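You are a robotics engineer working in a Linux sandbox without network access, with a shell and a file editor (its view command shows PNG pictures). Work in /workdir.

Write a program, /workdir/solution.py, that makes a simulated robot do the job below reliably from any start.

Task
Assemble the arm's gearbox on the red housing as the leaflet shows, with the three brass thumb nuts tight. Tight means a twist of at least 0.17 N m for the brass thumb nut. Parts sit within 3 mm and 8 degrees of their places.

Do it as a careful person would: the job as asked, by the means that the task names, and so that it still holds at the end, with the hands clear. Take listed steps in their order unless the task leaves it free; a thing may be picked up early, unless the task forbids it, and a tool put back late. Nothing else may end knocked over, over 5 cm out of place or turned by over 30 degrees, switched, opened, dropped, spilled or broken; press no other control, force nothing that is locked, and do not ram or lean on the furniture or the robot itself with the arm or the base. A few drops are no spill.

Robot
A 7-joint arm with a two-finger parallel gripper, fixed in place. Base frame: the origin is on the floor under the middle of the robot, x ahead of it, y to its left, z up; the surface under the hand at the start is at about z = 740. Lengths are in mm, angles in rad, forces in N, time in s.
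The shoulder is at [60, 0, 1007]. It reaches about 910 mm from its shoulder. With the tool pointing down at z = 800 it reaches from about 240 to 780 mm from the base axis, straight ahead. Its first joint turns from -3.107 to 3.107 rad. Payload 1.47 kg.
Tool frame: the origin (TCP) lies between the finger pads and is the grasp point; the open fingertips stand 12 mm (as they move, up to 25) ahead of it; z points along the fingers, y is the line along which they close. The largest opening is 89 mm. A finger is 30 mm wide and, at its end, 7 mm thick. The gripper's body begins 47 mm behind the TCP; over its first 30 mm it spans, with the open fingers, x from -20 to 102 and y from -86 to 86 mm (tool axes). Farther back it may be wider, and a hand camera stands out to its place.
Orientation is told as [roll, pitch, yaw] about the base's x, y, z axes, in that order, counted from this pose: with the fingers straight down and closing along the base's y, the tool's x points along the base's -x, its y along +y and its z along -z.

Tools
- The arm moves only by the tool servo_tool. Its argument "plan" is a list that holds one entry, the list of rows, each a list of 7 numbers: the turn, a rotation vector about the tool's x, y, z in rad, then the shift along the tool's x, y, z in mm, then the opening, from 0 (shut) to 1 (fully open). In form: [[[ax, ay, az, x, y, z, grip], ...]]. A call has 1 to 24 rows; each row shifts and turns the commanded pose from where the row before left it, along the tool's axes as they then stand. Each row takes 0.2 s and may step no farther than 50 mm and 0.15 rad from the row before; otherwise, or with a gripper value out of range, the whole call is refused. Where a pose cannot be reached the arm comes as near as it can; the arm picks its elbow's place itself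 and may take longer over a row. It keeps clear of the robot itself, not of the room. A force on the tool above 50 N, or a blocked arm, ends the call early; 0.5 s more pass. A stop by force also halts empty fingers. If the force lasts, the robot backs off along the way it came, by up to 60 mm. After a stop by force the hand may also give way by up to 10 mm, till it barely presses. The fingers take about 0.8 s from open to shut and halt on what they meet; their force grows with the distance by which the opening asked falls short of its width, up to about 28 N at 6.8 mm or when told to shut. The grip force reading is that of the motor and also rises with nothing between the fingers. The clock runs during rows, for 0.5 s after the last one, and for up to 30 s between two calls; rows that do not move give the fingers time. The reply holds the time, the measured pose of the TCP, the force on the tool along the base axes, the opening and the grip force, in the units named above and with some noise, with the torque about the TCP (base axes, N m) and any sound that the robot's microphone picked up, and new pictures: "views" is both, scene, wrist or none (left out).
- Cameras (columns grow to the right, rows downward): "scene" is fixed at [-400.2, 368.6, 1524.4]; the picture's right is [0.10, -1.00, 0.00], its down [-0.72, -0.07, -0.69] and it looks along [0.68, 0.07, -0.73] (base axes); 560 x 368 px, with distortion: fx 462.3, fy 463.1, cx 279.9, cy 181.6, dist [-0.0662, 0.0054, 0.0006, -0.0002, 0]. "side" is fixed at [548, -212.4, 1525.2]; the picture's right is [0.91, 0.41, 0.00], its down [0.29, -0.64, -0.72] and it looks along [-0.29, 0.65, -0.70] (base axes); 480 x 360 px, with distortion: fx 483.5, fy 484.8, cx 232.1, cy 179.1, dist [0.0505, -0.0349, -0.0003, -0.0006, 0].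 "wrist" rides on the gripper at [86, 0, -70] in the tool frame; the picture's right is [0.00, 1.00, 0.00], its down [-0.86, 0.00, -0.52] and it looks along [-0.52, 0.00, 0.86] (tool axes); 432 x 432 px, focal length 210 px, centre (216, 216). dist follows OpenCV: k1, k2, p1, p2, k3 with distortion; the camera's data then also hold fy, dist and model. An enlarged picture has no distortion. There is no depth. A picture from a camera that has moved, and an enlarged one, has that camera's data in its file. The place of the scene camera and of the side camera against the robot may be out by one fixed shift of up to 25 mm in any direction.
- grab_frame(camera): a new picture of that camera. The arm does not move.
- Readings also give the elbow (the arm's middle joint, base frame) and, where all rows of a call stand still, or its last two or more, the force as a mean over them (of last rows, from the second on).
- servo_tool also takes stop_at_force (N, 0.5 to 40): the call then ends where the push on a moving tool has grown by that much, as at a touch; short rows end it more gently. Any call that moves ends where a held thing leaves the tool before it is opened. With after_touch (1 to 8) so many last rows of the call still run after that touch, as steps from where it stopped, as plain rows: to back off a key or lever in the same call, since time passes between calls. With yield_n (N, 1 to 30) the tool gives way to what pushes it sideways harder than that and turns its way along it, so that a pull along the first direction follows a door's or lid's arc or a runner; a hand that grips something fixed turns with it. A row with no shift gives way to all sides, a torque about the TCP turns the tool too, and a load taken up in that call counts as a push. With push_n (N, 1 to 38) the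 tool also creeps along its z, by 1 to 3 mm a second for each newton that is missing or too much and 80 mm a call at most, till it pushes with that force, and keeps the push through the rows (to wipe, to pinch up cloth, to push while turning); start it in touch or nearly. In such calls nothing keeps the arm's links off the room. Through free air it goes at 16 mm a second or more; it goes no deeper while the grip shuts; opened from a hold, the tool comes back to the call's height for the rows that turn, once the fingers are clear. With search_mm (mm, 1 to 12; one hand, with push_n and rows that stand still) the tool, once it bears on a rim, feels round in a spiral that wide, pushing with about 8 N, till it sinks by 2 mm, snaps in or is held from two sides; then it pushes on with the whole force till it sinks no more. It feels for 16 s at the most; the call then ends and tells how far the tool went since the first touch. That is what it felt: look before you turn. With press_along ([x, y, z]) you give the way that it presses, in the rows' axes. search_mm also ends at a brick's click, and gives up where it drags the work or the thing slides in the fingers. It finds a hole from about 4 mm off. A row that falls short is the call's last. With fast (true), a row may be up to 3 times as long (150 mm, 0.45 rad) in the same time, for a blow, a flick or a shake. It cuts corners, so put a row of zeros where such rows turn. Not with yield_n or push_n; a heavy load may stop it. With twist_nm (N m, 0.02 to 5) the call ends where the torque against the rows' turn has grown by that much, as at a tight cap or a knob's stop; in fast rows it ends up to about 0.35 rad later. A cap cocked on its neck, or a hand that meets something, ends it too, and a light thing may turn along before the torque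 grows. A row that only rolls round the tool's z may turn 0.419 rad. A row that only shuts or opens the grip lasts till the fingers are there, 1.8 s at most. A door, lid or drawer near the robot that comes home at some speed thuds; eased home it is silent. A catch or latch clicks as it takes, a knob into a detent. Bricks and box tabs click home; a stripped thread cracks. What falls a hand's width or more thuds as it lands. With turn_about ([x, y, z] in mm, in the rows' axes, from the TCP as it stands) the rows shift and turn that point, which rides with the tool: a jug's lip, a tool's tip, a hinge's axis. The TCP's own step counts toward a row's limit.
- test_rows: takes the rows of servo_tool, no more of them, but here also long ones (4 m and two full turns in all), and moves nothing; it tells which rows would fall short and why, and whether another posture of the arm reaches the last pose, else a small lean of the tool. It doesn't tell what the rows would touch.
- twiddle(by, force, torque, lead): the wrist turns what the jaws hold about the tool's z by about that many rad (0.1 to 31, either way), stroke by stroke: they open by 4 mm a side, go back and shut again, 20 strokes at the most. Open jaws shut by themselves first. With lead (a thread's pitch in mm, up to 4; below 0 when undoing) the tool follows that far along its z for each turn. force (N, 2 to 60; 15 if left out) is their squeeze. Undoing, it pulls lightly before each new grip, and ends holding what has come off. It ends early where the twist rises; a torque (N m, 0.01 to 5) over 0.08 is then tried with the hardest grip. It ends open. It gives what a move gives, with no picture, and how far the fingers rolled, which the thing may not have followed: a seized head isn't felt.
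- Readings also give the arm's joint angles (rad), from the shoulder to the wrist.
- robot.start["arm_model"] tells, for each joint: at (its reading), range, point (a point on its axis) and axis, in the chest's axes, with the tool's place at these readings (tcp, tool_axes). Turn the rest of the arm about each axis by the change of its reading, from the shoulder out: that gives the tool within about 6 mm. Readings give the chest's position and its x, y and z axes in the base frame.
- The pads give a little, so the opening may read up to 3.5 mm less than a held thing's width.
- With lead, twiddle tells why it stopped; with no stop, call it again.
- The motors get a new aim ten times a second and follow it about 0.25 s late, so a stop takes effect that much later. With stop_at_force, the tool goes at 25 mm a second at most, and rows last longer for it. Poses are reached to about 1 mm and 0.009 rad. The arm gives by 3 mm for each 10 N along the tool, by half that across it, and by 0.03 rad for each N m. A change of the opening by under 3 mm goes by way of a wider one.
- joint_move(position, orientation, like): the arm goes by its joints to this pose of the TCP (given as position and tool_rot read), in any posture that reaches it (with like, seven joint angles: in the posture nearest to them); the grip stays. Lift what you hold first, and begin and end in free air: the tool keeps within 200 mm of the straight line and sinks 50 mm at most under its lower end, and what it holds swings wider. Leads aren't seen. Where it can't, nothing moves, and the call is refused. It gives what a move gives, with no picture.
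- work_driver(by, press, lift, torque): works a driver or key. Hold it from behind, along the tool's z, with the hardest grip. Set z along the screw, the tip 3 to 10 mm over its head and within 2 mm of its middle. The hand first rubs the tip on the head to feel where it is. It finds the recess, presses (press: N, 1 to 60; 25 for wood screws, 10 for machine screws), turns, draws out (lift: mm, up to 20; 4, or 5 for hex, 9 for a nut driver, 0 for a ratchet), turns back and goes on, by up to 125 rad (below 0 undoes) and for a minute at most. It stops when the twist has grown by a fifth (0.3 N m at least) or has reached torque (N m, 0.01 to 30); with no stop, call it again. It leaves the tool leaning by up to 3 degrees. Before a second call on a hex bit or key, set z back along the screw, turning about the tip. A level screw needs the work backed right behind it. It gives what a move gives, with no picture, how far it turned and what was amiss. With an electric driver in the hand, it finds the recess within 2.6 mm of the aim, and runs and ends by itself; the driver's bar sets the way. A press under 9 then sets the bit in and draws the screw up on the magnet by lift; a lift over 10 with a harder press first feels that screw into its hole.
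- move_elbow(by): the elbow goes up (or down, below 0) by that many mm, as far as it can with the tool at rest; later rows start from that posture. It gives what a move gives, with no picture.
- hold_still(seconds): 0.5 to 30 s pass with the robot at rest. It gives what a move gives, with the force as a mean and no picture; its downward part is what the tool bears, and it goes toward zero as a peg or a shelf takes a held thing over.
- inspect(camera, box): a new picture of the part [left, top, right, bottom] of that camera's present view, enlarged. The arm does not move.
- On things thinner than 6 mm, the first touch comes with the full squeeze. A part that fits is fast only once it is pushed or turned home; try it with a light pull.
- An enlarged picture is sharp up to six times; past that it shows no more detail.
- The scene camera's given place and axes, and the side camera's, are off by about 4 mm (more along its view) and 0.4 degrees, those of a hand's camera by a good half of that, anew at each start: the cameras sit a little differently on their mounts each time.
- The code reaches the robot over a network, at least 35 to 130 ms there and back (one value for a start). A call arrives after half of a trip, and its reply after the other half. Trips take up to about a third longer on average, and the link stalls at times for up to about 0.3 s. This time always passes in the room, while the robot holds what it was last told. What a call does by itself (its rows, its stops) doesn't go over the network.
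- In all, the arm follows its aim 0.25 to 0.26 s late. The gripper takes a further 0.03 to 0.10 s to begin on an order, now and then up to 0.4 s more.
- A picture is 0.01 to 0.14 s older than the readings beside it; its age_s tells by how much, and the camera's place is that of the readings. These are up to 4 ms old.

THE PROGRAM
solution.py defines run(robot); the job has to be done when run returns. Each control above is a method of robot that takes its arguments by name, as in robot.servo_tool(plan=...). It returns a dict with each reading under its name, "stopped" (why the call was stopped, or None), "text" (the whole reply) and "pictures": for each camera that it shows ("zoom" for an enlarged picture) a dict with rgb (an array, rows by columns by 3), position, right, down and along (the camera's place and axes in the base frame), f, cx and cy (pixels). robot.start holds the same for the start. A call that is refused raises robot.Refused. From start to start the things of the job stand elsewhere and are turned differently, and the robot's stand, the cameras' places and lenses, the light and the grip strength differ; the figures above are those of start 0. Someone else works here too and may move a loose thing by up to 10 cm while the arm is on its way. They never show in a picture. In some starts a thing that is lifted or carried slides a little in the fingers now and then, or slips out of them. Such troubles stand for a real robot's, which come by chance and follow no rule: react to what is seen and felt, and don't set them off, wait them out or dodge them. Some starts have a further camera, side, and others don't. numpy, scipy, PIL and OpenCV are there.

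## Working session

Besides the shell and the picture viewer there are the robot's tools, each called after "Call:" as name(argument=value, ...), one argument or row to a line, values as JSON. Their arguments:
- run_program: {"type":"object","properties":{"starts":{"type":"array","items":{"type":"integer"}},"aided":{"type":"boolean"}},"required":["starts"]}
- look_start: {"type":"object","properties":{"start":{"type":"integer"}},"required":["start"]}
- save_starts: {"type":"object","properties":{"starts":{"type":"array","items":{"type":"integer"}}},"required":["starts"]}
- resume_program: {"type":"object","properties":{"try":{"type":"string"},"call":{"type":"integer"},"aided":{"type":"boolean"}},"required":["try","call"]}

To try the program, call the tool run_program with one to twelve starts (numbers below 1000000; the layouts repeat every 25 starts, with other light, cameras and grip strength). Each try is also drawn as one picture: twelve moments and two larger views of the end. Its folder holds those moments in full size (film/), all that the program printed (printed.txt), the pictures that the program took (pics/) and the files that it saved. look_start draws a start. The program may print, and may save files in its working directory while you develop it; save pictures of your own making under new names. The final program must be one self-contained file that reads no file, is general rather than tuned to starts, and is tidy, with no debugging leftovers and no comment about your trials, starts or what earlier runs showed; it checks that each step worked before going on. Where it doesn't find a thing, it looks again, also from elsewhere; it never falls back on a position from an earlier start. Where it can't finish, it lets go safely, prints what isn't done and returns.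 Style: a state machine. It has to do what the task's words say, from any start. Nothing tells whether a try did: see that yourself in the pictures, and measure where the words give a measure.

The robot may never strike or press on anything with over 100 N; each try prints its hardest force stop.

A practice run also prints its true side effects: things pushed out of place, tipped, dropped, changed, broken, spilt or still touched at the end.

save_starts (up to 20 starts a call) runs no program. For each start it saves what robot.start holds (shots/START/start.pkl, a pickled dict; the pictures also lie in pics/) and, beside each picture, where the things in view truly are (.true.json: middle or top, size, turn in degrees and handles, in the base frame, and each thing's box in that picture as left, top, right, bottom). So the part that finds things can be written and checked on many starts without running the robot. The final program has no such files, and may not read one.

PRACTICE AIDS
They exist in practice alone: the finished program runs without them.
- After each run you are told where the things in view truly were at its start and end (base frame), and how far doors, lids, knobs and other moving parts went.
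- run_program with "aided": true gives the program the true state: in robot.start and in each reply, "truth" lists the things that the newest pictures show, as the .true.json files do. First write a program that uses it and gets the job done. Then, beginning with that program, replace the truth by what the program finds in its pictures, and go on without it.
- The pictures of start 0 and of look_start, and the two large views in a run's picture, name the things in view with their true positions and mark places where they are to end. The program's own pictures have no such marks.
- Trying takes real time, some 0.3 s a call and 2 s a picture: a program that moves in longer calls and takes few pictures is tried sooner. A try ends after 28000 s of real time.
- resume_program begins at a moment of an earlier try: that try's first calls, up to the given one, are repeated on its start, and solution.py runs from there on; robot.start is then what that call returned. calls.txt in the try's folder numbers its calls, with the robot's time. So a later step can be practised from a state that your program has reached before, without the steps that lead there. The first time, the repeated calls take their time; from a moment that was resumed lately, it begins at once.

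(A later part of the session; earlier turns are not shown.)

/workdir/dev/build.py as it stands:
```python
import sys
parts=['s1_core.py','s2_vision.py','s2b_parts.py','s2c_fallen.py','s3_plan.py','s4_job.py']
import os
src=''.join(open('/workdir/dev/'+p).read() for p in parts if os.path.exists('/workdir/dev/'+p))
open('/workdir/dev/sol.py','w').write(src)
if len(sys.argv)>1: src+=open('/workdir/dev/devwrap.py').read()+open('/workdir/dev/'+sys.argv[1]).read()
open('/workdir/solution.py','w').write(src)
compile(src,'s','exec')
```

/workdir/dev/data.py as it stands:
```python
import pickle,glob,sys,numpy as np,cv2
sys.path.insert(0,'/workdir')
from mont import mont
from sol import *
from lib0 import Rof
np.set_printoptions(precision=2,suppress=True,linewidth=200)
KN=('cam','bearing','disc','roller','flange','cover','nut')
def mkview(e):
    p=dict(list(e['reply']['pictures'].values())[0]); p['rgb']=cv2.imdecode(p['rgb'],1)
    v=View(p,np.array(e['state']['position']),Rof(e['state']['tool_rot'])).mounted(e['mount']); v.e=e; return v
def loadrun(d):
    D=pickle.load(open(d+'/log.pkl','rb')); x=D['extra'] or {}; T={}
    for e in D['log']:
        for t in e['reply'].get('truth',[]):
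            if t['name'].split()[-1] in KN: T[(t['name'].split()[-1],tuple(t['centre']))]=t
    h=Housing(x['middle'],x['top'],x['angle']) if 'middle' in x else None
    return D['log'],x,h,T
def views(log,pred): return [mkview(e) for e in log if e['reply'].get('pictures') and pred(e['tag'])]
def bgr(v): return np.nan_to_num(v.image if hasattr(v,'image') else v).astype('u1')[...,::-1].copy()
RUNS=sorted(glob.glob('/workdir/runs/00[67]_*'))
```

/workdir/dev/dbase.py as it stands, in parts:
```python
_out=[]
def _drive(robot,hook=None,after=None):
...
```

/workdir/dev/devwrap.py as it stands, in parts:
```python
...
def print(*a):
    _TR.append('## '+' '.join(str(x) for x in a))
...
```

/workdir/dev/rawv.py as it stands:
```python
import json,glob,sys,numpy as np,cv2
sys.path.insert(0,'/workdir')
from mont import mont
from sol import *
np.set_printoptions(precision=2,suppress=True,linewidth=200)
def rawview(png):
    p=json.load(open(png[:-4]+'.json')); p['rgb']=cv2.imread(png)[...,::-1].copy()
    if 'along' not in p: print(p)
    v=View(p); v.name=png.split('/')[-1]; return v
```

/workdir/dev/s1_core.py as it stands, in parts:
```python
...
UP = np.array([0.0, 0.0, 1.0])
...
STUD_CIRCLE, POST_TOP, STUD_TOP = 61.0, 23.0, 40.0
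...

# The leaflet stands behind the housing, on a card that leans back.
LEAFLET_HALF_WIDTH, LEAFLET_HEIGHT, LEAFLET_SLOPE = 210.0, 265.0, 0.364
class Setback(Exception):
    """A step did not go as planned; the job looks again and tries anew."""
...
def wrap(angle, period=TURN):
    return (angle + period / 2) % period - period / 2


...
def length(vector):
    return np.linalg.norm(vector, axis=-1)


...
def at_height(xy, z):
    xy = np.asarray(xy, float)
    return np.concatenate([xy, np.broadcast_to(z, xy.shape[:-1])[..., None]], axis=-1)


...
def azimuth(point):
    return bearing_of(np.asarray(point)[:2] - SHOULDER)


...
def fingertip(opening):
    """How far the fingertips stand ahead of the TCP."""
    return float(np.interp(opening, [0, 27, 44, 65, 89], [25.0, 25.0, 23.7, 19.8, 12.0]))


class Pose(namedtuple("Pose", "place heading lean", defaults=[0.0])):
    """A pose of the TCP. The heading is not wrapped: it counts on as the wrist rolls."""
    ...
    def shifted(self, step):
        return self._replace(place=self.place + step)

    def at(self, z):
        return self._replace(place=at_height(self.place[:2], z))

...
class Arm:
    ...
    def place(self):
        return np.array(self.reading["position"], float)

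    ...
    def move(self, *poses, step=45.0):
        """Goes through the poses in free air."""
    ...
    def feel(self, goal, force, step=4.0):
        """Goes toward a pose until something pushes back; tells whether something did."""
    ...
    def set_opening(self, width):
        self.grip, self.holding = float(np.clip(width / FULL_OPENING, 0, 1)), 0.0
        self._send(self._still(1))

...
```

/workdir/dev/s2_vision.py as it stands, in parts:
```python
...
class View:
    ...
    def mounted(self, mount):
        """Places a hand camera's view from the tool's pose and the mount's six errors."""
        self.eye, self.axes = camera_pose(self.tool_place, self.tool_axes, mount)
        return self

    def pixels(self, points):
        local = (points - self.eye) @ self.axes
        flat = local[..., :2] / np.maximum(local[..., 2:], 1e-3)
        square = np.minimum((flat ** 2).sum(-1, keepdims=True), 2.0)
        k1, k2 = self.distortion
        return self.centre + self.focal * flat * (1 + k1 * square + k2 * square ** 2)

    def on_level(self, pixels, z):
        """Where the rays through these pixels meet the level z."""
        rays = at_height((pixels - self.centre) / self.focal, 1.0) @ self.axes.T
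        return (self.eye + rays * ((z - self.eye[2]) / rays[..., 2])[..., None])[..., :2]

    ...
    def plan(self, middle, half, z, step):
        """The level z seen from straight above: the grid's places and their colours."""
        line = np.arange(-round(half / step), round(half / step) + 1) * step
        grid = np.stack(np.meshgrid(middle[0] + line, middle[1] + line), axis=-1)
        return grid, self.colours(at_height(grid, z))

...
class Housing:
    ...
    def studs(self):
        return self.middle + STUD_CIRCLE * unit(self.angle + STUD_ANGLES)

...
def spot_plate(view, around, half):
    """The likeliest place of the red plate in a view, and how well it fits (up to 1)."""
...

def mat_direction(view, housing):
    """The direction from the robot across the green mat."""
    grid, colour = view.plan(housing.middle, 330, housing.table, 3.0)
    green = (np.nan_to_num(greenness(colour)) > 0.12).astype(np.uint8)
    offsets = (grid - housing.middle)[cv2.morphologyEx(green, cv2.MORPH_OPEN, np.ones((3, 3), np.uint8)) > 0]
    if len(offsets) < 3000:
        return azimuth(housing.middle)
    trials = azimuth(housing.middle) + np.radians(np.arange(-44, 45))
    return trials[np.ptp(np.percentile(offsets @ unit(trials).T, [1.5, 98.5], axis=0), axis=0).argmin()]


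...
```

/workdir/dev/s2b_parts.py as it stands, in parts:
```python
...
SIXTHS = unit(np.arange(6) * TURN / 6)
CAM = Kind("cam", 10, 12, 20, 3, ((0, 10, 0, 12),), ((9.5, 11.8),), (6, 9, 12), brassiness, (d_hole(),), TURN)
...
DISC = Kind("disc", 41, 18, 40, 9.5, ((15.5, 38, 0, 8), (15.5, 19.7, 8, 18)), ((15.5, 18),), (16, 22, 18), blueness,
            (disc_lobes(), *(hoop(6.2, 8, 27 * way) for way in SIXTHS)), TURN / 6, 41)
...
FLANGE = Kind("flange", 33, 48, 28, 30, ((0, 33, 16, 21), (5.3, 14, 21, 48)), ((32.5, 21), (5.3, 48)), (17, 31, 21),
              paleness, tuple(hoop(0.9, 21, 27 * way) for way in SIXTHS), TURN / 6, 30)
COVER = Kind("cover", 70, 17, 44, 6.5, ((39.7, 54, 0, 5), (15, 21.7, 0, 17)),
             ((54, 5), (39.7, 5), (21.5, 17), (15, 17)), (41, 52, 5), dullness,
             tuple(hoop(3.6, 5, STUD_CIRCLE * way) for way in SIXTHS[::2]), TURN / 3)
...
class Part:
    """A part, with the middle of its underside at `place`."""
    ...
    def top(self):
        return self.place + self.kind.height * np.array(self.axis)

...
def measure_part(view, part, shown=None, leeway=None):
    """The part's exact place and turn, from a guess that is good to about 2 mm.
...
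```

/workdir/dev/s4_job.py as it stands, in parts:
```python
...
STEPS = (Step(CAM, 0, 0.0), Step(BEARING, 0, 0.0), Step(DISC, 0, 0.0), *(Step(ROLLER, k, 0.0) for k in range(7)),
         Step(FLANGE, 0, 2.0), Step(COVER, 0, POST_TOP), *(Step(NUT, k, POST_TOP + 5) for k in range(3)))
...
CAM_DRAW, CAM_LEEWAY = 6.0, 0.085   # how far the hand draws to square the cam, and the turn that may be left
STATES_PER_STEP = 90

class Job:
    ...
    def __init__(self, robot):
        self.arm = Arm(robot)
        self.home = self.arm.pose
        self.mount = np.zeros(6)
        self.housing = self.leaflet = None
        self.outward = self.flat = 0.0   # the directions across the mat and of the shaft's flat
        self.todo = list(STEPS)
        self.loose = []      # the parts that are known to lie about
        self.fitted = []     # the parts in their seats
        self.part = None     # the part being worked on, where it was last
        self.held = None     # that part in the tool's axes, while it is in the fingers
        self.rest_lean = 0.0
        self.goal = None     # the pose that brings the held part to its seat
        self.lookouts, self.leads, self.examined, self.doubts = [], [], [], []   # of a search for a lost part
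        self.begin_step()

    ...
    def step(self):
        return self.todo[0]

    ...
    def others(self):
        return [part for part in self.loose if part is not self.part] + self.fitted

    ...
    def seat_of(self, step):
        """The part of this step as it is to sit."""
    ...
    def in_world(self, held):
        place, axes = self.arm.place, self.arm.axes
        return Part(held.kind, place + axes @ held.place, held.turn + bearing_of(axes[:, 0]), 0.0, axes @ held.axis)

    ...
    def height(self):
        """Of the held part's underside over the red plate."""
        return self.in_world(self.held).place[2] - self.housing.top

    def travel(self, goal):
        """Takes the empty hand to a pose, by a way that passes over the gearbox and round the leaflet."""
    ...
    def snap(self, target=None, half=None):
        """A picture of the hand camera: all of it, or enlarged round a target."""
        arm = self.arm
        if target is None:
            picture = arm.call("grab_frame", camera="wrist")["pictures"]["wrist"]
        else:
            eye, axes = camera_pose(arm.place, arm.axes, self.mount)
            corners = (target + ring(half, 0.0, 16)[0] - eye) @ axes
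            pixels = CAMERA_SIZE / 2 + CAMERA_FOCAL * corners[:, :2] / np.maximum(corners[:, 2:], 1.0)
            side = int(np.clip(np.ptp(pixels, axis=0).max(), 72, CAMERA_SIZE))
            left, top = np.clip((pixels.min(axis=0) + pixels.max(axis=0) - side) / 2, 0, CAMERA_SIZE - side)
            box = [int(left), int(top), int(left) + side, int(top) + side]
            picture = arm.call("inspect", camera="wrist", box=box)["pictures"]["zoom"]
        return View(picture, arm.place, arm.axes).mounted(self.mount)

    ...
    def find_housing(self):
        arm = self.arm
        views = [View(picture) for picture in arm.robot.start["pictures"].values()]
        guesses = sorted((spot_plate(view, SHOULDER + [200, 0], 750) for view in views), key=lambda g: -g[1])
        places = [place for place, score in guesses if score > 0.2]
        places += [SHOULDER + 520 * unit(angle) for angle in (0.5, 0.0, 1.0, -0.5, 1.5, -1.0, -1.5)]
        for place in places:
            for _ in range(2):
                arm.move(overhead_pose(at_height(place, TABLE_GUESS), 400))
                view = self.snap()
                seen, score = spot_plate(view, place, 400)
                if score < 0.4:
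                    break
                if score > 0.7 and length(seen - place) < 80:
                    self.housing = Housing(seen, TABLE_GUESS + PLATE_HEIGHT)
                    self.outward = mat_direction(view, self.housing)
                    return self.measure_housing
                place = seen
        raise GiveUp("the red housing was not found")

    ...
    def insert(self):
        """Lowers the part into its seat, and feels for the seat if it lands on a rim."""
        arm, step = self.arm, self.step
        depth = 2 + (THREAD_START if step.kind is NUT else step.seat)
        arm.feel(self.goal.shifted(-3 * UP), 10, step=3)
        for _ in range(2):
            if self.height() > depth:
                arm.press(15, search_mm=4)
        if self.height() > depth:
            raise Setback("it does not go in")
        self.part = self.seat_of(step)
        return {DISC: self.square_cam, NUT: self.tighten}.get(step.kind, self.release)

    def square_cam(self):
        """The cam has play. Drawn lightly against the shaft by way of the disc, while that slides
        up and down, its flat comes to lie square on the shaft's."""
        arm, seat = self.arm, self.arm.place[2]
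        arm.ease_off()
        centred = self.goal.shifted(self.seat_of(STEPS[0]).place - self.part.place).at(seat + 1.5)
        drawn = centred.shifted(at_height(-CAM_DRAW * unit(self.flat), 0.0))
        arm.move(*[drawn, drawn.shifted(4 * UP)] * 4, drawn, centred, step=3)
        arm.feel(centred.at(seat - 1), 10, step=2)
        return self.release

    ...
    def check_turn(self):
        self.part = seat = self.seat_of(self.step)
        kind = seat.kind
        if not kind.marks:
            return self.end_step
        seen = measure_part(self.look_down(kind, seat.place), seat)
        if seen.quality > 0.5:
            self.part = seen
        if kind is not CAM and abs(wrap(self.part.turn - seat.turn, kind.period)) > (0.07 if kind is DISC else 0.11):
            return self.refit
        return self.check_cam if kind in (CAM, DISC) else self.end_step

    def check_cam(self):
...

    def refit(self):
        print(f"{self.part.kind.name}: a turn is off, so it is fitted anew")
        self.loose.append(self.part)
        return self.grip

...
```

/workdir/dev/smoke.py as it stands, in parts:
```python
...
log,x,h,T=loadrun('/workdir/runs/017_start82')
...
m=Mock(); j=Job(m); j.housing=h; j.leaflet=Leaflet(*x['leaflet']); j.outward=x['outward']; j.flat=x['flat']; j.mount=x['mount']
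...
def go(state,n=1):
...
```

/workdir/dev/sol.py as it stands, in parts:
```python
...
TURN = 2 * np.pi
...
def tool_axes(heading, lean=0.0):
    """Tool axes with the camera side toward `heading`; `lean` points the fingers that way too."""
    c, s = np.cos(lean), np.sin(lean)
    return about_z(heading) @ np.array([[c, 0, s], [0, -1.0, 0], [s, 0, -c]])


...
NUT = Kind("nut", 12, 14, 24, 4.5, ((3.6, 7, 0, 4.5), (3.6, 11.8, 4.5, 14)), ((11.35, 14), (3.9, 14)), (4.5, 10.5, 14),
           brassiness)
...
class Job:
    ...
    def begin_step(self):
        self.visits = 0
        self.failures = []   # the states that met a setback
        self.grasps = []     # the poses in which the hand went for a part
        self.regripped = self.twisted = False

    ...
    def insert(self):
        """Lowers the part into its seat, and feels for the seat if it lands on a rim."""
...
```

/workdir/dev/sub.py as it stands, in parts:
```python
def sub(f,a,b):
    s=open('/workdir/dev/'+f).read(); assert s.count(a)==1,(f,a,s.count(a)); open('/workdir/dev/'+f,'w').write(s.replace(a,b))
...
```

```bash
cd /workdir/dev; mkdir -p bak028; cp s1_core.py s2_vision.py s2b_parts.py s2c_fallen.py s3_plan.py s4_job.py bak028/; cat sub.py; cat > edit29.py <<'E'
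from sub import *
sub('s2_vision.py','''    def pixels(self, points):
''','''    def balanced(self, gains):
        """Takes out a colour cast. A channel that was at its limit stays as bright as the others."""
        scaled = self.image * np.float32(gains)
        glare = np.clip((self.image - 200) / 52, 0, 1) * np.minimum(scaled.max(axis=-1, keepdims=True), self.image)
        self.image = np.clip(scaled, glare, 255)
        return self

    def pixels(self, points):
''')
sub('s2_vision.py','''def mat_direction(view, housing):
''','''def colour_gains(view, housing):
    """The gains that bring the mat round the housing into the range of its proper colour."""
    grid, colour = view.plan(housing.middle, 140, housing.table, 3.0)
    mat = colour[np.abs(length(grid - housing.middle) - 115) < 25] + 1
    tone = np.nanmedian(mat / mat[:, 1:2], axis=0)
    return np.clip(tone, *MAT_TONES) / tone


def mat_direction(view, housing):
''')
sub('s1_core.py','''# The leaflet stands behind''','''# The green mat's least and greatest shares of red, green and blue, against its green.
MAT_TONES = (0.6, 1.0, 0.77), (0.74, 1.0, 0.91)

# The leaflet stands behind''')
sub('s4_job.py','''        self.mount = np.zeros(6)
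''','''        self.mount, self.gains = np.zeros(6), np.ones(3)   # of the hand camera
''')
sub('s4_job.py','''arm.place, arm.axes).mounted(self.mount)''','''arm.place, arm.axes).mounted(self.mount).balanced(self.gains)''')
sub('s4_job.py','''                    self.outward = mat_direction(view, self.housing)
''','''                    gains = colour_gains(view, self.housing)
                    self.gains *= gains
                    self.outward = mat_direction(view.balanced(gains), self.housing)
''')
sub('s4_job.py','''        arm.feel(self.goal.shifted(-3 * UP), 10, step=3)
        for _ in range(2):
''','''        arm.feel(self.goal.shifted(-3 * UP), 10, step=3)
        if step.kind is COVER and not any(map(self.over_studs, COVER_NUDGES)):
            raise Setback("it does not go over the studs")
        for _ in range(2):
''')
sub('s4_job.py','''    def square_cam(self):
''','''    def over_studs(self, nudge):
        """Whether the cover is over the studs. If it stands on them, it is first lifted and lowered
        anew with a nudge, since sliding about on them would turn it."""
        arm, seat, cover = self.arm, self.seat_of(self.step), self.in_world(self.held)
        if self.height() > STUD_TOP - 4:
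            self.goal = Pose(self.goal.place + at_height(seat.place[:2] + nudge - cover.place[:2], 0.0),
                             self.goal.heading + wrap(seat.turn - cover.turn, COVER.period))
            arm.move(self.goal.at(arm.place[2] + 3), step=3)
            arm.feel(self.goal.shifted(-3 * UP), 10, step=3)
        return self.height() <= STUD_TOP - 4

    def square_cam(self):
''')
sub('s4_job.py','''        return self.check_cam if kind in (CAM, DISC) else self.end_step
''','''        return {CAM: self.check_cam, DISC: self.check_cam, COVER: self.check_flange}.get(kind, self.end_step)
''')
sub('s4_job.py','''    def refit(self):
''','''    def check_flange(self):
        """The flange and the disc under it have play, and the cover may have turned them."""
        seat = Part(FLANGE, self.fitted[-1].place, self.seat_of(STEPS[2]).turn)
        self.fitted[-1] = flange = measure_part(self.snap(seat.top, 50), seat, leeway=0.25)
        turned = flange.quality > 0.5 and abs(flange.turn - seat.turn) > FLANGE_LEEWAY
        return self.turn_flange if turned and len(self.grasps) < 8 else self.end_step

    def turn_flange(self):
        """Turns the flange back by the end of its hub, which stands out of the cover."""
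        arm, flange = self.arm, self.fitted[-1]
        level = self.part.top[2] + 2 + fingertip(FLANGE.waist)
        pose = Pose(at_height(flange.place[:2], level), azimuth(flange.place))
        self.grasps.append(pose)
        arm.set_opening(FLANGE.waist + 10)
        self.travel(pose.shifted(25 * UP))
        arm.feel(pose, 8)
        arm.set_opening(FLANGE.waist - 8)
        arm.feel(arm.pose._replace(heading=pose.heading + self.seat_of(STEPS[2]).turn - flange.turn), 15)
        return self.release

    def refit(self):
''')
sub('s4_job.py','''STATES_PER_STEP = 90''','''FLANGE_LEEWAY = 0.08
COVER_NUDGES = (np.zeros(2), np.zeros(2), *SIXTHS[[0, 3, 1, 4, 2, 5]])
STATES_PER_STEP = 90''')
E
python3 edit29.py && python3 build.py && python3 lint.py; cat > an41.py <<'E'
from rawv import *
R=[]
for d in sorted(glob.glob('/workdir/runs/0*_start*')):
    if int(d.split('/')[-1][:3])<11: continue
    F=sorted(glob.glob(d+'/pics/00[1-9]_wrist.png'))
    if not F: continue
    v=rawview(F[-1]); mid,sc=spot_plate(v,v.on_level(np.array([216.,150]),798),400)
    if sc>.7: R.append((d[14:],colour_gains(v,Housing(mid,798.))))
print(len(R)); print([(d,g) for d,g in R if np.abs(g-1).max()>0])
E
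OMP_NUM_THREADS=1 python3 an41.py
```

```text
def sub(f,a,b):
    s=open('/workdir/dev/'+f).read(); assert s.count(a)==1,(f,a,s.count(a)); open('/workdir/dev/'+f,'w').write(s.replace(a,b))
def between(f,a,b,new):
    s=open('/workdir/dev/'+f).read(); i=s.index(a); j=s.index(b,i+1) if b else len(s); open('/workdir/dev/'+f,'w').write(s[:i]+new+s[j:])
114
[('016_start75', array([1., 1., 1.])), ('017_start82', array([1.  , 1.  , 1.01])), ('020_start125', array([1.  , 1.  , 0.99])), ('021_start18', array([0.99, 1.  , 1.  ])), ('023_start136', array([0.99, 1.  , 1.01])), ('023_start23', array([0.97, 1.  , 1.  ])), ('023_start42', array([0.98, 1.  , 1.  ])), ('024_start18', array([0.99, 1.  , 1.  ])), ('025_start18', array([0.99, 1.  , 1.  ])), ('026_start18', array([0.99, 1.  , 1.  ])), ('026_start23', array([0.97, 1.  , 1.  ])), ('027_start18', array([0.99, 1.  , 1.  ])), ('027_start23', array([0.97, 1.  , 1.  ])), ('028_start126', array([0.97, 1.  , 1.  ])), ('028_start133', array([1.  , 1.  , 1.04])), ('028_start46', array([1.  , 1.  , 0.98])), ('028_start67', array([0.73, 1.  , 1.18]))]
```

```bash
cd /workdir/dev; OMP_NUM_THREADS=1 python3 smoke.py 2>&1 | tail -12; cat >> smoke.py <<'E'
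j.todo=list(STEPS[11:]); j.begin_step(); j.fitted=[j.seat_of(STEPS[0])]; [j.fitted.append(j.seat_of(s)) for s in STEPS[1:11]]; j.part=j.seat_of(j.step); j.loose=[]
j.held=Part(COVER,np.array([0,0,30.]),0,0,(0,0,-1.)); j.goal=Pose(j.part.place+[0,0,30],azimuth(j.part.place)); m.obj=44; j.arm.move(j.goal.at(870)); print(j.over_studs(COVER_NUDGES[2])); go(j.insert,3)
j.part=j.seat_of(j.step); sol.FLANGE_LEEWAY=0.0; go(j.check_turn,6); go(j.turn_flange,2)
print(colour_gains(views(log,lambda t:t.startswith('find_housing'))[-1].balanced(np.array([1.3,1,.8])),h))
E
OMP_NUM_THREADS=1 python3 smoke.py 2>&1 | tail -5
cat > d9x.py <<'E'
def run(robot):
    rng=np.random.default_rng(int(abs(robot.start['position'][0])*10)); done={'turns':0}
    def hook(job,rec,state):
        arm=job.arm
        if state==job.insert and job.step.kind is COVER and 'pokes' not in done:
            done['pokes']=1; held0,goal0,head,seat=job.held,job.goal,arm.pose.place[2],job.seat_of(job.step)
            over=job.over_studs; n=[0]
            def counted(nudge):
                n[0]+=job.height()>STUD_TOP-4; return over(nudge)
            job.over_studs=counted
            try:
                for k in range(10):
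                    held=copy(held0); held.place=held0.place+[*rng.normal(0,.5,2),0]; held.turn+=rng.normal(0,.005)
                    heading=goal0.heading-(held.turn-held0.turn); job.held=held
                    job.goal=Pose(seat.place-tool_axes(heading)@held.place,heading)
                    arm.move(job.goal.at(head).shifted(at_height(rng.normal(0,8,2),0.)),job.goal.at(head))
                    n[0]=0; rec.tag='x poke'; print('try',k,held.place-held0.place,held.turn-held0.turn)
                    try: job.insert(); _out.append(str(n[0]))
                    except Setback as e:
                        _out.append('X'+str(e)[12:18])
                        if not arm.holding: raise
                    arm.feel(arm.pose.at(head),25,step=3); arm.move(goal0.at(head))
            except Setback as e:
                job.failures.append(state); job.held=held0; return job.recover
            job.held,job.goal=held0,goal0
        if state in(job.turn_flange,job.end_step) and job.step.kind is COVER:
            nom=job.seat_of(STEPS[2]).turn; T={t['name'].split()[-1]:t for t in rec.truth}
            _out.append(f"m{np.degrees(job.fitted[-1].turn-nom):.0f}/"+'/'.join(f"{np.degrees(wrap(np.radians(T[k]['yaw']-30)-nom,TURN/6)):.0f}" if k in T else '?' for k in('flange','disc')))
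            if state==job.end_step and done['turns']<2:
                done['turns']+=1; _out.append('T'); job.fitted[-1].turn+=.17*(-1)**done['turns']; job.grasps=[]; return job.turn_flange
        if state==job.choose and job.todo and job.step.kind is NUT: job.todo=[]
    _drive(robot,hook)
E
cat dbase.py d9x.py > d9.py; python3 build.py d9.py
```

```text
search weigh_doubts take_up grip set_down begin_search -> search
recover put_down begin_search -> search
take_up take_hold_of_nut tighten release check_height! recover -> begin_search
park -> None
make_room GiveUp the hand cannot get at the nut
measure_leaflet -> survey
Leaflet(foot=array([463.26, 691.02, 739.5 ]), facing=np.float64(0.659140577199278), quality=0.540007472038269) (array([463.26, 691.02, 739.5 ]), np.float64(0.659140577199278), 210.0)
5.5045219858525565 5.493762706749136
square_cam release -> check_height
check_turn check_cam end_step choose begin_search search -> examine
square_cam release -> check_height
check_turn check_cam refit grip set_down choose -> locate
True
insert release check_height! -> recover
check_turn check_flange turn_flange release check_height! recover -> begin_search
turn_flange release -> check_height
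[0.78 1.   1.26]
```

Call:
run_program(
  starts=[67,70,57,52,80,107],
  aided=true,
)

```text
start 67: the program ran to its end; ended at 705 s after 400 calls; force stops 0; side effects: none; picture: runs/033_start67/film.png
truly, at the start (base frame, mm): brass cam middle [401.0, -650.0, 746.0], turned -117.0 degrees; ball bearing middle [372.0, -402.0, 746.0], turned -87.0 degrees; lobed disc middle [13.0, -401.0, 749.0], turned -144.0 degrees; roller middle [310.0, -536.0, 750.0], turned -56.0 degrees; roller middle [342.0, -696.0, 750.0], turned 57.0 degrees; roller middle [166.0, -686.0, 750.0], turned -105.0 degrees; roller middle [114.0, -704.0, 750.0], turned 161.0 degrees; roller middle [197.0, -633.0, 750.0], turned -158.0 degrees; roller middle [213.0, -678.0, 750.0], turned 39.0 degrees; roller middle [350.0, -446.0, 750.0], turned 125.0 degrees; output flange middle [-109.0, -376.0, 764.0], turned 36.0 degrees; spoked cover middle [-52.0, -582.0, 748.0], turned -41.0 degrees; brass thumb nut middle [69.0, -583.0, 747.0], turned 127.0 degrees; brass thumb nut middle [102.0, -359.0, 747.0], turned 94.0 degrees; brass thumb nut middle [184.0, -416.0, 747.0], turned 45.0 degrees; teal mailer left inner wall middle [-236.0, -439.0, 741.0], turned to -0.0 degrees (shut 90.0, open 0.0)
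truly, at the end (base frame, mm): brass cam middle [147.0, -528.0, 804.0], turned 179.0 degrees; ball bearing middle [148.0, -528.0, 804.0], turned -116.0 degrees; lobed disc middle [148.0, -528.0, 807.0], turned -64.0 degrees; roller middle [192.0, -548.0, 808.0], turned -67.0 degrees; roller middle [121.0, -492.0, 808.0], turned 115.0 degrees; roller middle [121.0, -564.0, 808.0], turned -174.0 degrees; roller middle [160.0, -483.0, 808.0], turned -42.0 degrees; roller middle [104.0, -528.0, 808.0], turned -96.0 degrees; roller middle [160.0, -573.0, 808.0], turned -48.0 degrees; roller middle [192.0, -508.0, 808.0], turned 68.0 degrees; output flange middle [150.0, -528.0, 824.0], turned 60.0 degrees; spoked cover middle [157.0, -524.0, 829.0], turned -60.0 degrees; brass thumb nut middle [69.0, -583.0, 747.0], turned 127.0 degrees; brass thumb nut middle [102.0, -359.0, 747.0], turned 94.0 degrees; brass thumb nut middle [184.0, -416.0, 747.0], turned 45.0 degrees; teal mailer left inner wall middle [-236.0, -439.0, 741.0], turned to -0.0 degrees (shut 90.0, open 0.0)
truly, parts that move: teal mailer left inner wall turns from 90 (shut) to 0 (open) degrees: -0 at the start, -0 to -0 on the way, -0 at the end
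|locate bearing: moved w bearing:t0.0,z6,d278 0 0 0 Xgo ove 0 0 0 0 1 0 m-0/-1/-0 T m8/8/4 m-0/-0/4 T m-9/-9/-4 m0/-0/-4

start 70: the program ran to its end; ended at 997 s after 581 calls; force stops 0; side effects: none; picture: runs/033_start70/film.png
truly, at the start (base frame, mm): brass cam middle [310.0, 345.0, 746.0], turned -28.0 degrees; ball bearing middle [288.0, 607.0, 746.0], turned -151.0 degrees; lobed disc middle [447.0, 177.0, 749.0], turned 82.0 degrees; roller middle [318.0, 414.0, 750.0], turned -106.0 degrees; roller middle [355.0, 323.0, 750.0], turned -61.0 degrees; roller middle [478.0, 501.0, 750.0], turned -160.0 degrees; roller middle [389.0, 291.0, 750.0], turned 78.0 degrees; roller middle [457.0, 754.0, 750.0], turned 111.0 degrees; roller middle [399.0, 762.0, 750.0], turned -80.0 degrees; roller middle [199.0, 404.0, 750.0], turned 107.0 degrees; output flange middle [521.0, 96.0, 764.0], turned 124.0 degrees; spoked cover middle [572.0, 346.0, 748.0], turned 12.0 degrees; brass thumb nut middle [258.0, 693.0, 747.0], turned -14.0 degrees; brass thumb nut middle [409.0, 522.0, 747.0], turned 70.0 degrees; brass thumb nut middle [447.0, 571.0, 747.0], turned -144.0 degrees
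truly, at the end (base frame, mm): brass cam middle [411.0, 407.0, 804.0], turned -46.0 degrees; ball bearing middle [411.0, 407.0, 804.0], turned -171.0 degrees; lobed disc middle [410.0, 408.0, 807.0], turned 71.0 degrees; roller middle [433.0, 448.0, 808.0], turned 64.0 degrees; roller middle [394.0, 452.0, 808.0], turned -54.0 degrees; roller middle [454.0, 414.0, 808.0], turned -161.0 degrees; roller middle [442.0, 376.0, 808.0], turned 106.0 degrees; roller middle [403.0, 363.0, 808.0], turned 13.0 degrees; roller middle [369.0, 384.0, 808.0], turned -57.0 degrees; roller middle [365.0, 424.0, 808.0], turned 56.0 degrees; output flange middle [409.0, 409.0, 824.0], turned 134.0 degrees; spoked cover middle [401.0, 411.0, 829.0], turned 75.0 degrees; brass thumb nut middle [258.0, 693.0, 747.0], turned -14.0 degrees; brass thumb nut middle [409.0, 522.0, 747.0], turned 70.0 degrees; brass thumb nut middle [447.0, 571.0, 747.0], turned -144.0 degrees
truly, parts that move: teal mailer left inner wall turns from 90 (shut) to 0 (open) degrees: -0 at the start, -0 to -0 on the way, -0 at the end; teal mailer left front ear turns from 90 (shut) to 0 (open) degrees: -0 at the start, -0 to -0 on the way, -0 at the end; teal mailer left lid wing turns from 90 (shut) to 0 (open) degrees: 0 at the start, 0 to 0 on the way, 0 at the end
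0 2 Xgo ove Xgo ove Xgo ove Xgo ove Xgo ove Xgo ove Xgo ove Xgo ove |insert cover: it does not go over th m0/0/-2 T m8/8/4 m-0/0/3 T m-8/-9/-5 m-1/-1/-4

start 57: the program ran to its end; ended at 674 s after 370 calls; force stops 0; side effects: none; picture: runs/033_start57/film.png
truly, at the start (base frame, mm): brass cam middle [340.0, 333.0, 746.0], turned 154.0 degrees; ball bearing middle [396.0, 574.0, 746.0], turned -17.0 degrees; lobed disc middle [262.0, 543.0, 749.0], turned -172.0 degrees; roller middle [285.0, 303.0, 750.0], turned -106.0 degrees; roller middle [462.0, 383.0, 750.0], turned -164.0 degrees; roller middle [304.0, 233.0, 750.0], turned -72.0 degrees; roller middle [194.0, 725.0, 750.0], turned -46.0 degrees; roller middle [280.0, 413.0, 750.0], turned 37.0 degrees; roller middle [136.0, 496.0, 750.0], turned 60.0 degrees; roller middle [98.0, 577.0, 750.0], turned 159.0 degrees; output flange middle [422.0, 235.0, 764.0], turned 153.0 degrees; spoked cover middle [585.0, 337.0, 748.0], turned 127.0 degrees; brass thumb nut middle [408.0, 394.0, 747.0], turned -29.0 degrees; brass thumb nut middle [255.0, 740.0, 747.0], turned 178.0 degrees; brass thumb nut middle [166.0, 570.0, 747.0], turned 68.0 degrees; teal mailer left inner wall middle [548.0, 143.0, 741.0], turned to -0.0 degrees (shut 90.0, open 0.0)
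truly, at the end (base frame, mm): brass cam middle [340.0, 477.0, 804.0], turned -46.0 degrees; lobed disc middle [339.0, 478.0, 807.0], turned -168.0 degrees; roller middle [323.0, 523.0, 808.0], turned -95.0 degrees; roller middle [384.0, 485.0, 808.0], turned -171.0 degrees; roller middle [299.0, 455.0, 808.0], turned -54.0 degrees; roller middle [333.0, 434.0, 808.0], turned -135.0 degrees; roller middle [371.0, 447.0, 808.0], turned -81.0 degrees; roller middle [363.0, 519.0, 808.0], turned -33.0 degrees; roller middle [294.0, 495.0, 808.0], turned 85.0 degrees; output flange middle [338.0, 479.0, 824.0], turned -163.0 degrees; spoked cover middle [340.0, 472.0, 829.0], turned -165.0 degrees; brass thumb nut middle [408.0, 394.0, 747.0], turned -29.0 degrees; brass thumb nut middle [255.0, 740.0, 747.0], turned 178.0 degrees; brass thumb nut middle [166.0, 570.0, 747.0], turned 68.0 degrees; teal mailer left inner wall middle [548.0, 143.0, 741.0], turned to -0.0 degrees (shut 90.0, open 0.0); teal mailer left wall top middle [572.0, 119.0, 741.0], turned to -0.0 degrees (shut 90.0, open 0.0)
truly, parts that move: teal mailer left inner wall turns from 90 (shut) to 0 (open) degrees: -0 at the start, -0 to -0 on the way, -0 at the end; teal mailer left lid wing turns from 90 (shut) to 0 (open) degrees: 0 at the start, 0 to 0 on the way, 0 at the end; teal mailer left wall top turns from 90 (shut) to 0 (open) degrees: -0 at the start, -0 to -0 on the way, -0 at the end
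0 1 1 0 0 0 0 0 0 0 m0/-0/-0 T m9/9/5 m-0/-0/5 T m-9/-9/-5 m2/2/-3

start 52: the program ran to its end; ended at 1124 s after 483 calls; force stops 0; side effects: none; picture: runs/033_start52/film.png
truly, at the start (base frame, mm): brass cam middle [180.0, 380.0, 746.0], turned 99.0 degrees; ball bearing middle [40.0, 539.0, 746.0], turned 149.0 degrees; lobed disc middle [312.0, 364.0, 749.0], turned 123.0 degrees; roller middle [103.0, 643.0, 750.0], turned -66.0 degrees; roller middle [258.0, 420.0, 750.0], turned 139.0 degrees; roller middle [119.0, 561.0, 750.0], turned -103.0 degrees; roller middle [218.0, 681.0, 750.0], turned 42.0 degrees; roller middle [89.0, 745.0, 750.0], turned 74.0 degrees; roller middle [-34.0, 625.0, 750.0], turned -73.0 degrees; roller middle [136.0, 494.0, 750.0], turned -150.0 degrees; output flange middle [364.0, 203.0, 764.0], turned 110.0 degrees; spoked cover middle [517.0, 413.0, 748.0], turned 132.0 degrees; brass thumb nut middle [227.0, 455.0, 747.0], turned -165.0 degrees; brass thumb nut middle [450.0, 491.0, 747.0], turned -15.0 degrees; brass thumb nut middle [181.0, 770.0, 747.0], turned 105.0 degrees
truly, at the end (base frame, mm): brass cam middle [304.0, 513.0, 804.0], turned -47.0 degrees; ball bearing middle [305.0, 512.0, 804.0], turned 123.0 degrees; lobed disc middle [305.0, 512.0, 807.0], turned 135.0 degrees; roller middle [260.0, 530.0, 808.0], turned -154.0 degrees; roller middle [335.0, 482.0, 808.0], turned -180.0 degrees; roller middle [288.0, 558.0, 808.0], turned -119.0 degrees; roller middle [348.0, 520.0, 808.0], turned -5.0 degrees; roller middle [263.0, 490.0, 808.0], turned 41.0 degrees; roller middle [297.0, 469.0, 808.0], turned -48.0 degrees; roller middle [327.0, 554.0, 808.0], turned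 146.0 degrees; output flange middle [376.0, 361.0, 764.0], turned -117.0 degrees; spoked cover middle [517.0, 413.0, 748.0], turned 132.0 degrees; brass thumb nut middle [227.0, 455.0, 747.0], turned -165.0 degrees; brass thumb nut middle [450.0, 491.0, 747.0], turned -15.0 degrees; brass thumb nut middle [181.0, 770.0, 747.0], turned 105.0 degrees; leaflet middle [429.0, 744.0, 873.0], turned -43.0 degrees
truly, parts that move: teal mailer left inner wall turns from 90 (shut) to 0 (open) degrees: -0 at the start, -0 to -0 on the way, -0 at the end; teal mailer left front ear turns from 90 (shut) to 0 (open) degrees: -0 at the start, -0 to -0 on the way, -0 at the end; teal mailer left outer wall turns from 90 (shut) to 0 (open) degrees: -0 at the start, -0 to -0 on the way, -0 at the end; teal mailer left lid wing turns from 90 (shut) to 0 (open) degrees: 0 at the start, 0 to 0 on the way, 0 at the end; teal mailer left back ear turns from 90 (shut) to 0 (open) degrees: 0 at the start, 0 to 0 on the way, 0 at the end; teal mailer left wall top turns from 90 (shut) to 0 (open) degrees: -0 at the start, -0 to -0 on the way, -0 at the end; teal mailer back wall turns from 90 (shut) to 0 (open) degrees: -0 at the start, -0 to -0 on the way, -0 at the end
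## Not done, as the flange was not found: flange, cover, nut, nut, nut
|carry flange: it slipped out of the flange:t0.0,z24,d244 |carry flange: it slipped out of the flange:t0.0,z24,d204 |carry flange: it slipped out of the

start 80: the program ran to its end; ended at 742 s after 403 calls; force stops 0; side effects: none; picture: runs/033_start80/film.png
truly, at the start (base frame, mm): brass cam middle [528.0, 618.0, 746.0], turned -120.0 degrees; ball bearing middle [352.0, 764.0, 746.0], turned 115.0 degrees; lobed disc middle [358.0, 389.0, 749.0], turned -81.0 degrees; roller middle [596.0, 411.0, 750.0], turned 39.0 degrees; roller middle [275.0, 557.0, 750.0], turned -78.0 degrees; roller middle [266.0, 673.0, 750.0], turned -33.0 degrees; roller middle [560.0, 463.0, 750.0], turned -174.0 degrees; roller middle [388.0, 637.0, 750.0], turned 121.0 degrees; roller middle [288.0, 437.0, 750.0], turned -151.0 degrees; roller middle [365.0, 558.0, 750.0], turned -44.0 degrees; output flange middle [561.0, 264.0, 764.0], turned 48.0 degrees; spoked cover middle [675.0, 345.0, 748.0], turned -47.0 degrees; brass thumb nut middle [186.0, 574.0, 747.0], turned 131.0 degrees; brass thumb nut middle [235.0, 753.0, 747.0], turned 93.0 degrees; brass thumb nut middle [434.0, 748.0, 747.0], turned -57.0 degrees; folded club t-shirt middle [-17.0, 779.0, 771.0], turned -44.0 degrees
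truly, at the end (base frame, mm): brass cam middle [446.0, 513.0, 804.0], turned -46.0 degrees; ball bearing middle [446.0, 513.0, 804.0], turned -176.0 degrees; lobed disc middle [446.0, 514.0, 807.0], turned -169.0 degrees; roller middle [405.0, 490.0, 808.0], turned 66.0 degrees; roller middle [429.0, 558.0, 808.0], turned -76.0 degrees; roller middle [439.0, 469.0, 808.0], turned -114.0 degrees; roller middle [477.0, 482.0, 808.0], turned -77.0 degrees; roller middle [469.0, 554.0, 808.0], turned 72.0 degrees; roller middle [400.0, 530.0, 808.0], turned 145.0 degrees; roller middle [490.0, 520.0, 808.0], turned -158.0 degrees; output flange middle [444.0, 515.0, 824.0], turned 75.0 degrees; spoked cover middle [449.0, 520.0, 829.0], turned -45.0 degrees; brass thumb nut middle [186.0, 574.0, 747.0], turned 131.0 degrees; brass thumb nut middle [235.0, 753.0, 747.0], turned 93.0 degrees; brass thumb nut middle [434.0, 748.0, 747.0], turned -57.0 degrees; folded club t-shirt middle [-17.0, 779.0, 771.0], turned -44.0 degrees
truly, parts that move: teal mailer left inner wall turns from 90 (shut) to 0 (open) degrees: -0 at the start, -0 to -0 on the way, -0 at the end
0 0 0 1 1 0 0 0 3 0 m-1/-1/-1 T m6/6/2 m-0/-0/2 T m-9/-10/-5 m0/-0/-4

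start 107: the program ran to its end; ended at 1183 s after 658 calls; force stops 0; side effects: none; picture: runs/033_start107/film.png
truly, at the start (base frame, mm): brass cam middle [340.0, 333.0, 746.0], turned 154.0 degrees; ball bearing middle [396.0, 574.0, 746.0], turned -17.0 degrees; lobed disc middle [262.0, 543.0, 749.0], turned -172.0 degrees; roller middle [285.0, 303.0, 750.0], turned -106.0 degrees; roller middle [462.0, 383.0, 750.0], turned -164.0 degrees; roller middle [304.0, 233.0, 750.0], turned -72.0 degrees; roller middle [194.0, 725.0, 750.0], turned -46.0 degrees; roller middle [280.0, 413.0, 750.0], turned 37.0 degrees; roller middle [136.0, 496.0, 750.0], turned 60.0 degrees; roller middle [98.0, 577.0, 750.0], turned 159.0 degrees; output flange middle [422.0, 235.0, 764.0], turned 153.0 degrees; spoked cover middle [585.0, 337.0, 748.0], turned 127.0 degrees; brass thumb nut middle [408.0, 394.0, 747.0], turned -29.0 degrees; brass thumb nut middle [255.0, 740.0, 747.0], turned 178.0 degrees; brass thumb nut middle [166.0, 570.0, 747.0], turned 68.0 degrees; folded club t-shirt middle [-123.0, 743.0, 771.0], turned -44.0 degrees
truly, at the end (base frame, mm): brass cam middle [340.0, 478.0, 804.0], turned -46.0 degrees; ball bearing middle [340.0, 478.0, 804.0], turned -35.0 degrees; lobed disc middle [340.0, 479.0, 807.0], turned 130.0 degrees; roller middle [323.0, 523.0, 808.0], turned -110.0 degrees; roller middle [370.0, 447.0, 808.0], turned 90.0 degrees; roller middle [299.0, 455.0, 808.0], turned -54.0 degrees; roller middle [333.0, 434.0, 808.0], turned -66.0 degrees; roller middle [384.0, 485.0, 808.0], turned -66.0 degrees; roller middle [363.0, 519.0, 808.0], turned -8.0 degrees; roller middle [294.0, 495.0, 808.0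], turned 86.0 degrees; output flange middle [338.0, 479.0, 824.0], turned -165.0 degrees; spoked cover middle [341.0, 472.0, 829.0], turned -165.0 degrees; brass thumb nut middle [408.0, 394.0, 747.0], turned -29.0 degrees; brass thumb nut middle [255.0, 740.0, 747.0], turned 178.0 degrees; brass thumb nut middle [166.0, 570.0, 747.0], turned 68.0 degrees; folded club t-shirt middle [-123.0, 743.0, 771.0], turned -44.0 degrees
truly, parts that move: teal mailer left inner wall turns from 90 (shut) to 0 (open) degrees: -0 at the start, -0 to -0 on the way, -0 at the end; teal mailer left lid wing turns from 90 (shut) to 0 (open) degrees: 0 at the start, 0 to 0 on the way, 0 at the end
|locate bearing: moved w bearing:t0.0,z6,d112 |carry roller: it slipped out of the roller:t1.6,z9,d98 roller:t0.0,z10,d126 |carry roller: it slipped out of the roller:t1.5,z9,d111 roller:t0.0,z10,d136 1 Xgo ove Xgo ove Xgo ove Xgo ove Xgo ove Xgo ove Xgo ove Xgo ove Xgo ove |insert cover: it does not go over th m-1/-1/-1 T m10/10/5 m0/0/5 T m-10/-10/-6 m0/0/-5
```

```bash
cd /workdir/dev
awk '/==== carry flange/{f=1} f' ../runs/033_start52/trace.txt | grep -v -e '^[0-9]* [0-9.]* servo' | cut -c1-110 | awk '{printf "%s ; ", $0}' | head -c 5000; echo; grep -n "left the tool" ../runs/033_start52/trace.txt | cut -c1-300
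```

```text
==== carry flange ; ## flange: it slipped out of the fingers ; ==== recover flange ; 234 416.4 hold_  {'seconds': 1.0} p[333.5, 362.5, 821.6] r[0.004, -0.007, -2.171] F[0.3, -0.4, -0.4] T[-0.03,  ; ==== begin_search flange ; ==== search flange ; 238 inspect {'camera': 'wrist', 'box': [98, 33, 330, 265]} search flange ; ==== examine flange ; 240 inspect {'camera': 'wrist', 'box': [163, 165, 267, 269]} examine flange ; 242 inspect {'camera': 'wrist', 'box': [127, 0, 300, 173]} examine flange ; 244 inspect {'camera': 'wrist', 'box': [163, 166, 267, 270]} examine flange ; 246 inspect {'camera': 'wrist', 'box': [164, 165, 268, 269]} examine flange ; ==== take_up flange ; ==== locate flange ; 249 inspect {'camera': 'wrist', 'box': [151, 18, 280, 147]} locate flange ; ==== grip flange ; 251 457.5 joint  {'position': [349.6, 275.2, 883.0], 'orientation': [-0.004, 0.002, -2.384], 'like': [0.760275 ; 253 inspect {'camera': 'wrist', 'box': [146, 159, 284, 297]} grip flange ; ==== carry flange ; ## flange: it slipped out of the fingers ; ==== recover flange ; 258 469.2 hold_  {'seconds': 1.0} p[326.6, 387.5, 820.9] r[-0.002, -0.002, -2.103] F[0.7, -0.2, 1.2] T[0.02, 0 ; ==== begin_search flange ; ==== search flange ; 262 inspect {'camera': 'wrist', 'box': [98, 34, 329, 265]} search flange ; ==== examine flange ; 264 inspect {'camera': 'wrist', 'box': [161, 165, 265, 269]} examine flange ; 266 inspect {'camera': 'wrist', 'box': [129, 0, 300, 171]} examine flange ; 268 inspect {'camera': 'wrist', 'box': [165, 165, 268, 268]} examine flange ; 270 inspect {'camera': 'wrist', 'box': [162, 164, 266, 268]} examine flange ; ==== take_up flange ; ==== locate flange ; 273 inspect {'camera': 'wrist', 'box': [147, 18, 276, 147]} locate flange ; ==== grip flange ; 276 inspect {'camera':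 'wrist', 'box': [145, 160, 283, 298]} grip flange ; ==== carry flange ; ## flange: it slipped out of the fingers ; ==== recover flange ; 281 524.1 hold_  {'seconds': 1.0} p[307.1, 493.5, 897.8] r[-0.002, -0.004, -2.171] F[-0.1, 0.2, -0.1] T[0.01,  ; ==== begin_search flange ; ==== search flange ; 284 inspect {'camera': 'wrist', 'box': [100, 33, 332, 265]} search flange ; ==== examine flange ; 286 inspect {'camera': 'wrist', 'box': [162, 166, 266, 270]} examine flange ; 288 inspect {'camera': 'wrist', 'box': [128, 0, 301, 173]} examine flange ; 290 inspect {'camera': 'wrist', 'box': [163, 164, 267, 268]} examine flange ; 292 inspect {'camera': 'wrist', 'box': [146, 49, 279, 182]} examine flange ; ==== examine flange ; 294 inspect {'camera': 'wrist', 'box': [77, 0, 347, 270]} examine flange ; 296 inspect {'camera': 'wrist', 'box': [109, 0, 318, 209]} examine flange ; 298 inspect {'camera': 'wrist', 'box': [134, 126, 294, 286]} examine flange ; 300 inspect {'camera': 'wrist', 'box': [120, 52, 307, 239]} examine flange ; ==== examine flange ; ==== search flange ; 302 inspect {'camera': 'wrist', 'box': [84, 28, 347, 291]} search flange ; ==== examine flange ; 304 inspect {'camera': 'wrist', 'box': [161, 164, 266, 269]} examine flange ; 306 inspect {'camera': 'wrist', 'box': [127, 0, 299, 172]} examine flange ; 308 inspect {'camera': 'wrist', 'box': [162, 162, 267, 267]} examine flange ; 311 inspect {'camera': 'wrist', 'box': [149, 48, 282, 181]} examine flange ; ==== examine flange ; 313 inspect {'camera': 'wrist', 'box': [161, 164, 265, 268]} examine flange ; 315 623.6 joint  {'position': [378.2, 450.7, 913.5], 'orientation': [0.003, 0.009, -2.192], 'like': [0.9544061 ; 316 inspect {'camera': 'wrist', 'box': [129, 0, 299, 170]} examine flange ; 318 inspect {'camera': 'wrist',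 'box': [156, 119, 273, 236]} examine flange ; 320 inspect {'camera': 'wrist', 'box': [149, 51, 280, 182]} examine flange ; ==== examine flange ; ==== search flange ; 322 inspect {'camera': 'wrist', 'box': [82, 27, 347, 292]} search flange ; ==== examine flange ; 324 inspect {'camera': 'wrist', 'box': [163, 165, 267, 269]} examine flange ; 326 inspect {'camera': 'wrist', 'box': [127, 0, 300, 173]} examine flange ; 328 inspect {'camera': 'wrist', 'box': [164, 164, 268, 268]} examine flange ; 331 inspect {'camera': 'wrist', 'box': [146, 48, 280, 182]} examine flange ; ==== examine flange ; 333 inspect {'camera': 'wrist', 'box': [155, 119, 271, 235]} examine flange ; 335 inspect {'camera': 'wrist', 'box': [126, 0, 298, 172]} examine flange ; 337 inspect {'camera': 'wrist', 'box': [147, 49, 280, 182]} examine flange ; 339 inspect {'camera': 'wrist', 'box': [157, 118, 273, 234]} examine flange ; ==== examine flange ; ==== search flange ; 341 707.8 joint  {'position': [200.1, 446.4, 894.6], 'orientation': [0.002, -0.002, 0.586], 'like': [1.2677581 ; 342 inspect {'camera': 'wrist', 'box': [82, 26, 346, 290]} search flange ; ==== examine flange ; 345 inspect {'camera': 'wrist', 'box': [161, 165, 266, 270]} examine flange ; 347 inspect {'camera': 'wrist', 'box': [127, 0, 299, 172]} examine flange ; 350 inspect {'camera': 'wrist', 'box': [163, 163, 267, 267]} examine flange ; 352 inspect {'ca
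348:233 414.8 servo 24  p[332.3, 363.6, 821.7] r[0.004, -0.007, -2.168] F[-0.8, 0.2, 0.4] T[-0.05, -0.03, 0.01] w0.0/14.6 j3=0.459 j7=0.059 stopped in row 11: the held thing left the tool; the commanded pose is now the measured one
381:257 467.7 servo 24  p[326.4, 387.6, 820.8] r[-0.002, -0.002, -2.103] F[-0.1, -0.5, 0.2] T[0.01, -0.02, 0.0] w0.2/14.6 j3=0.089 j7=-0.051 stopped in row 10: the held thing left the tool; the commanded pose is now the measured one
413:280 522.5 servo 24  p[305.2, 494.5, 897.3] r[-0.002, -0.003, -2.17] F[-0.8, 0.6, -0.3] T[-0.04, -0.13, 0.0] w0.0/16.4 j3=0.318 j7=0.222 stopped in row 20: the held thing left the tool; the commanded pose is now the measured one
```

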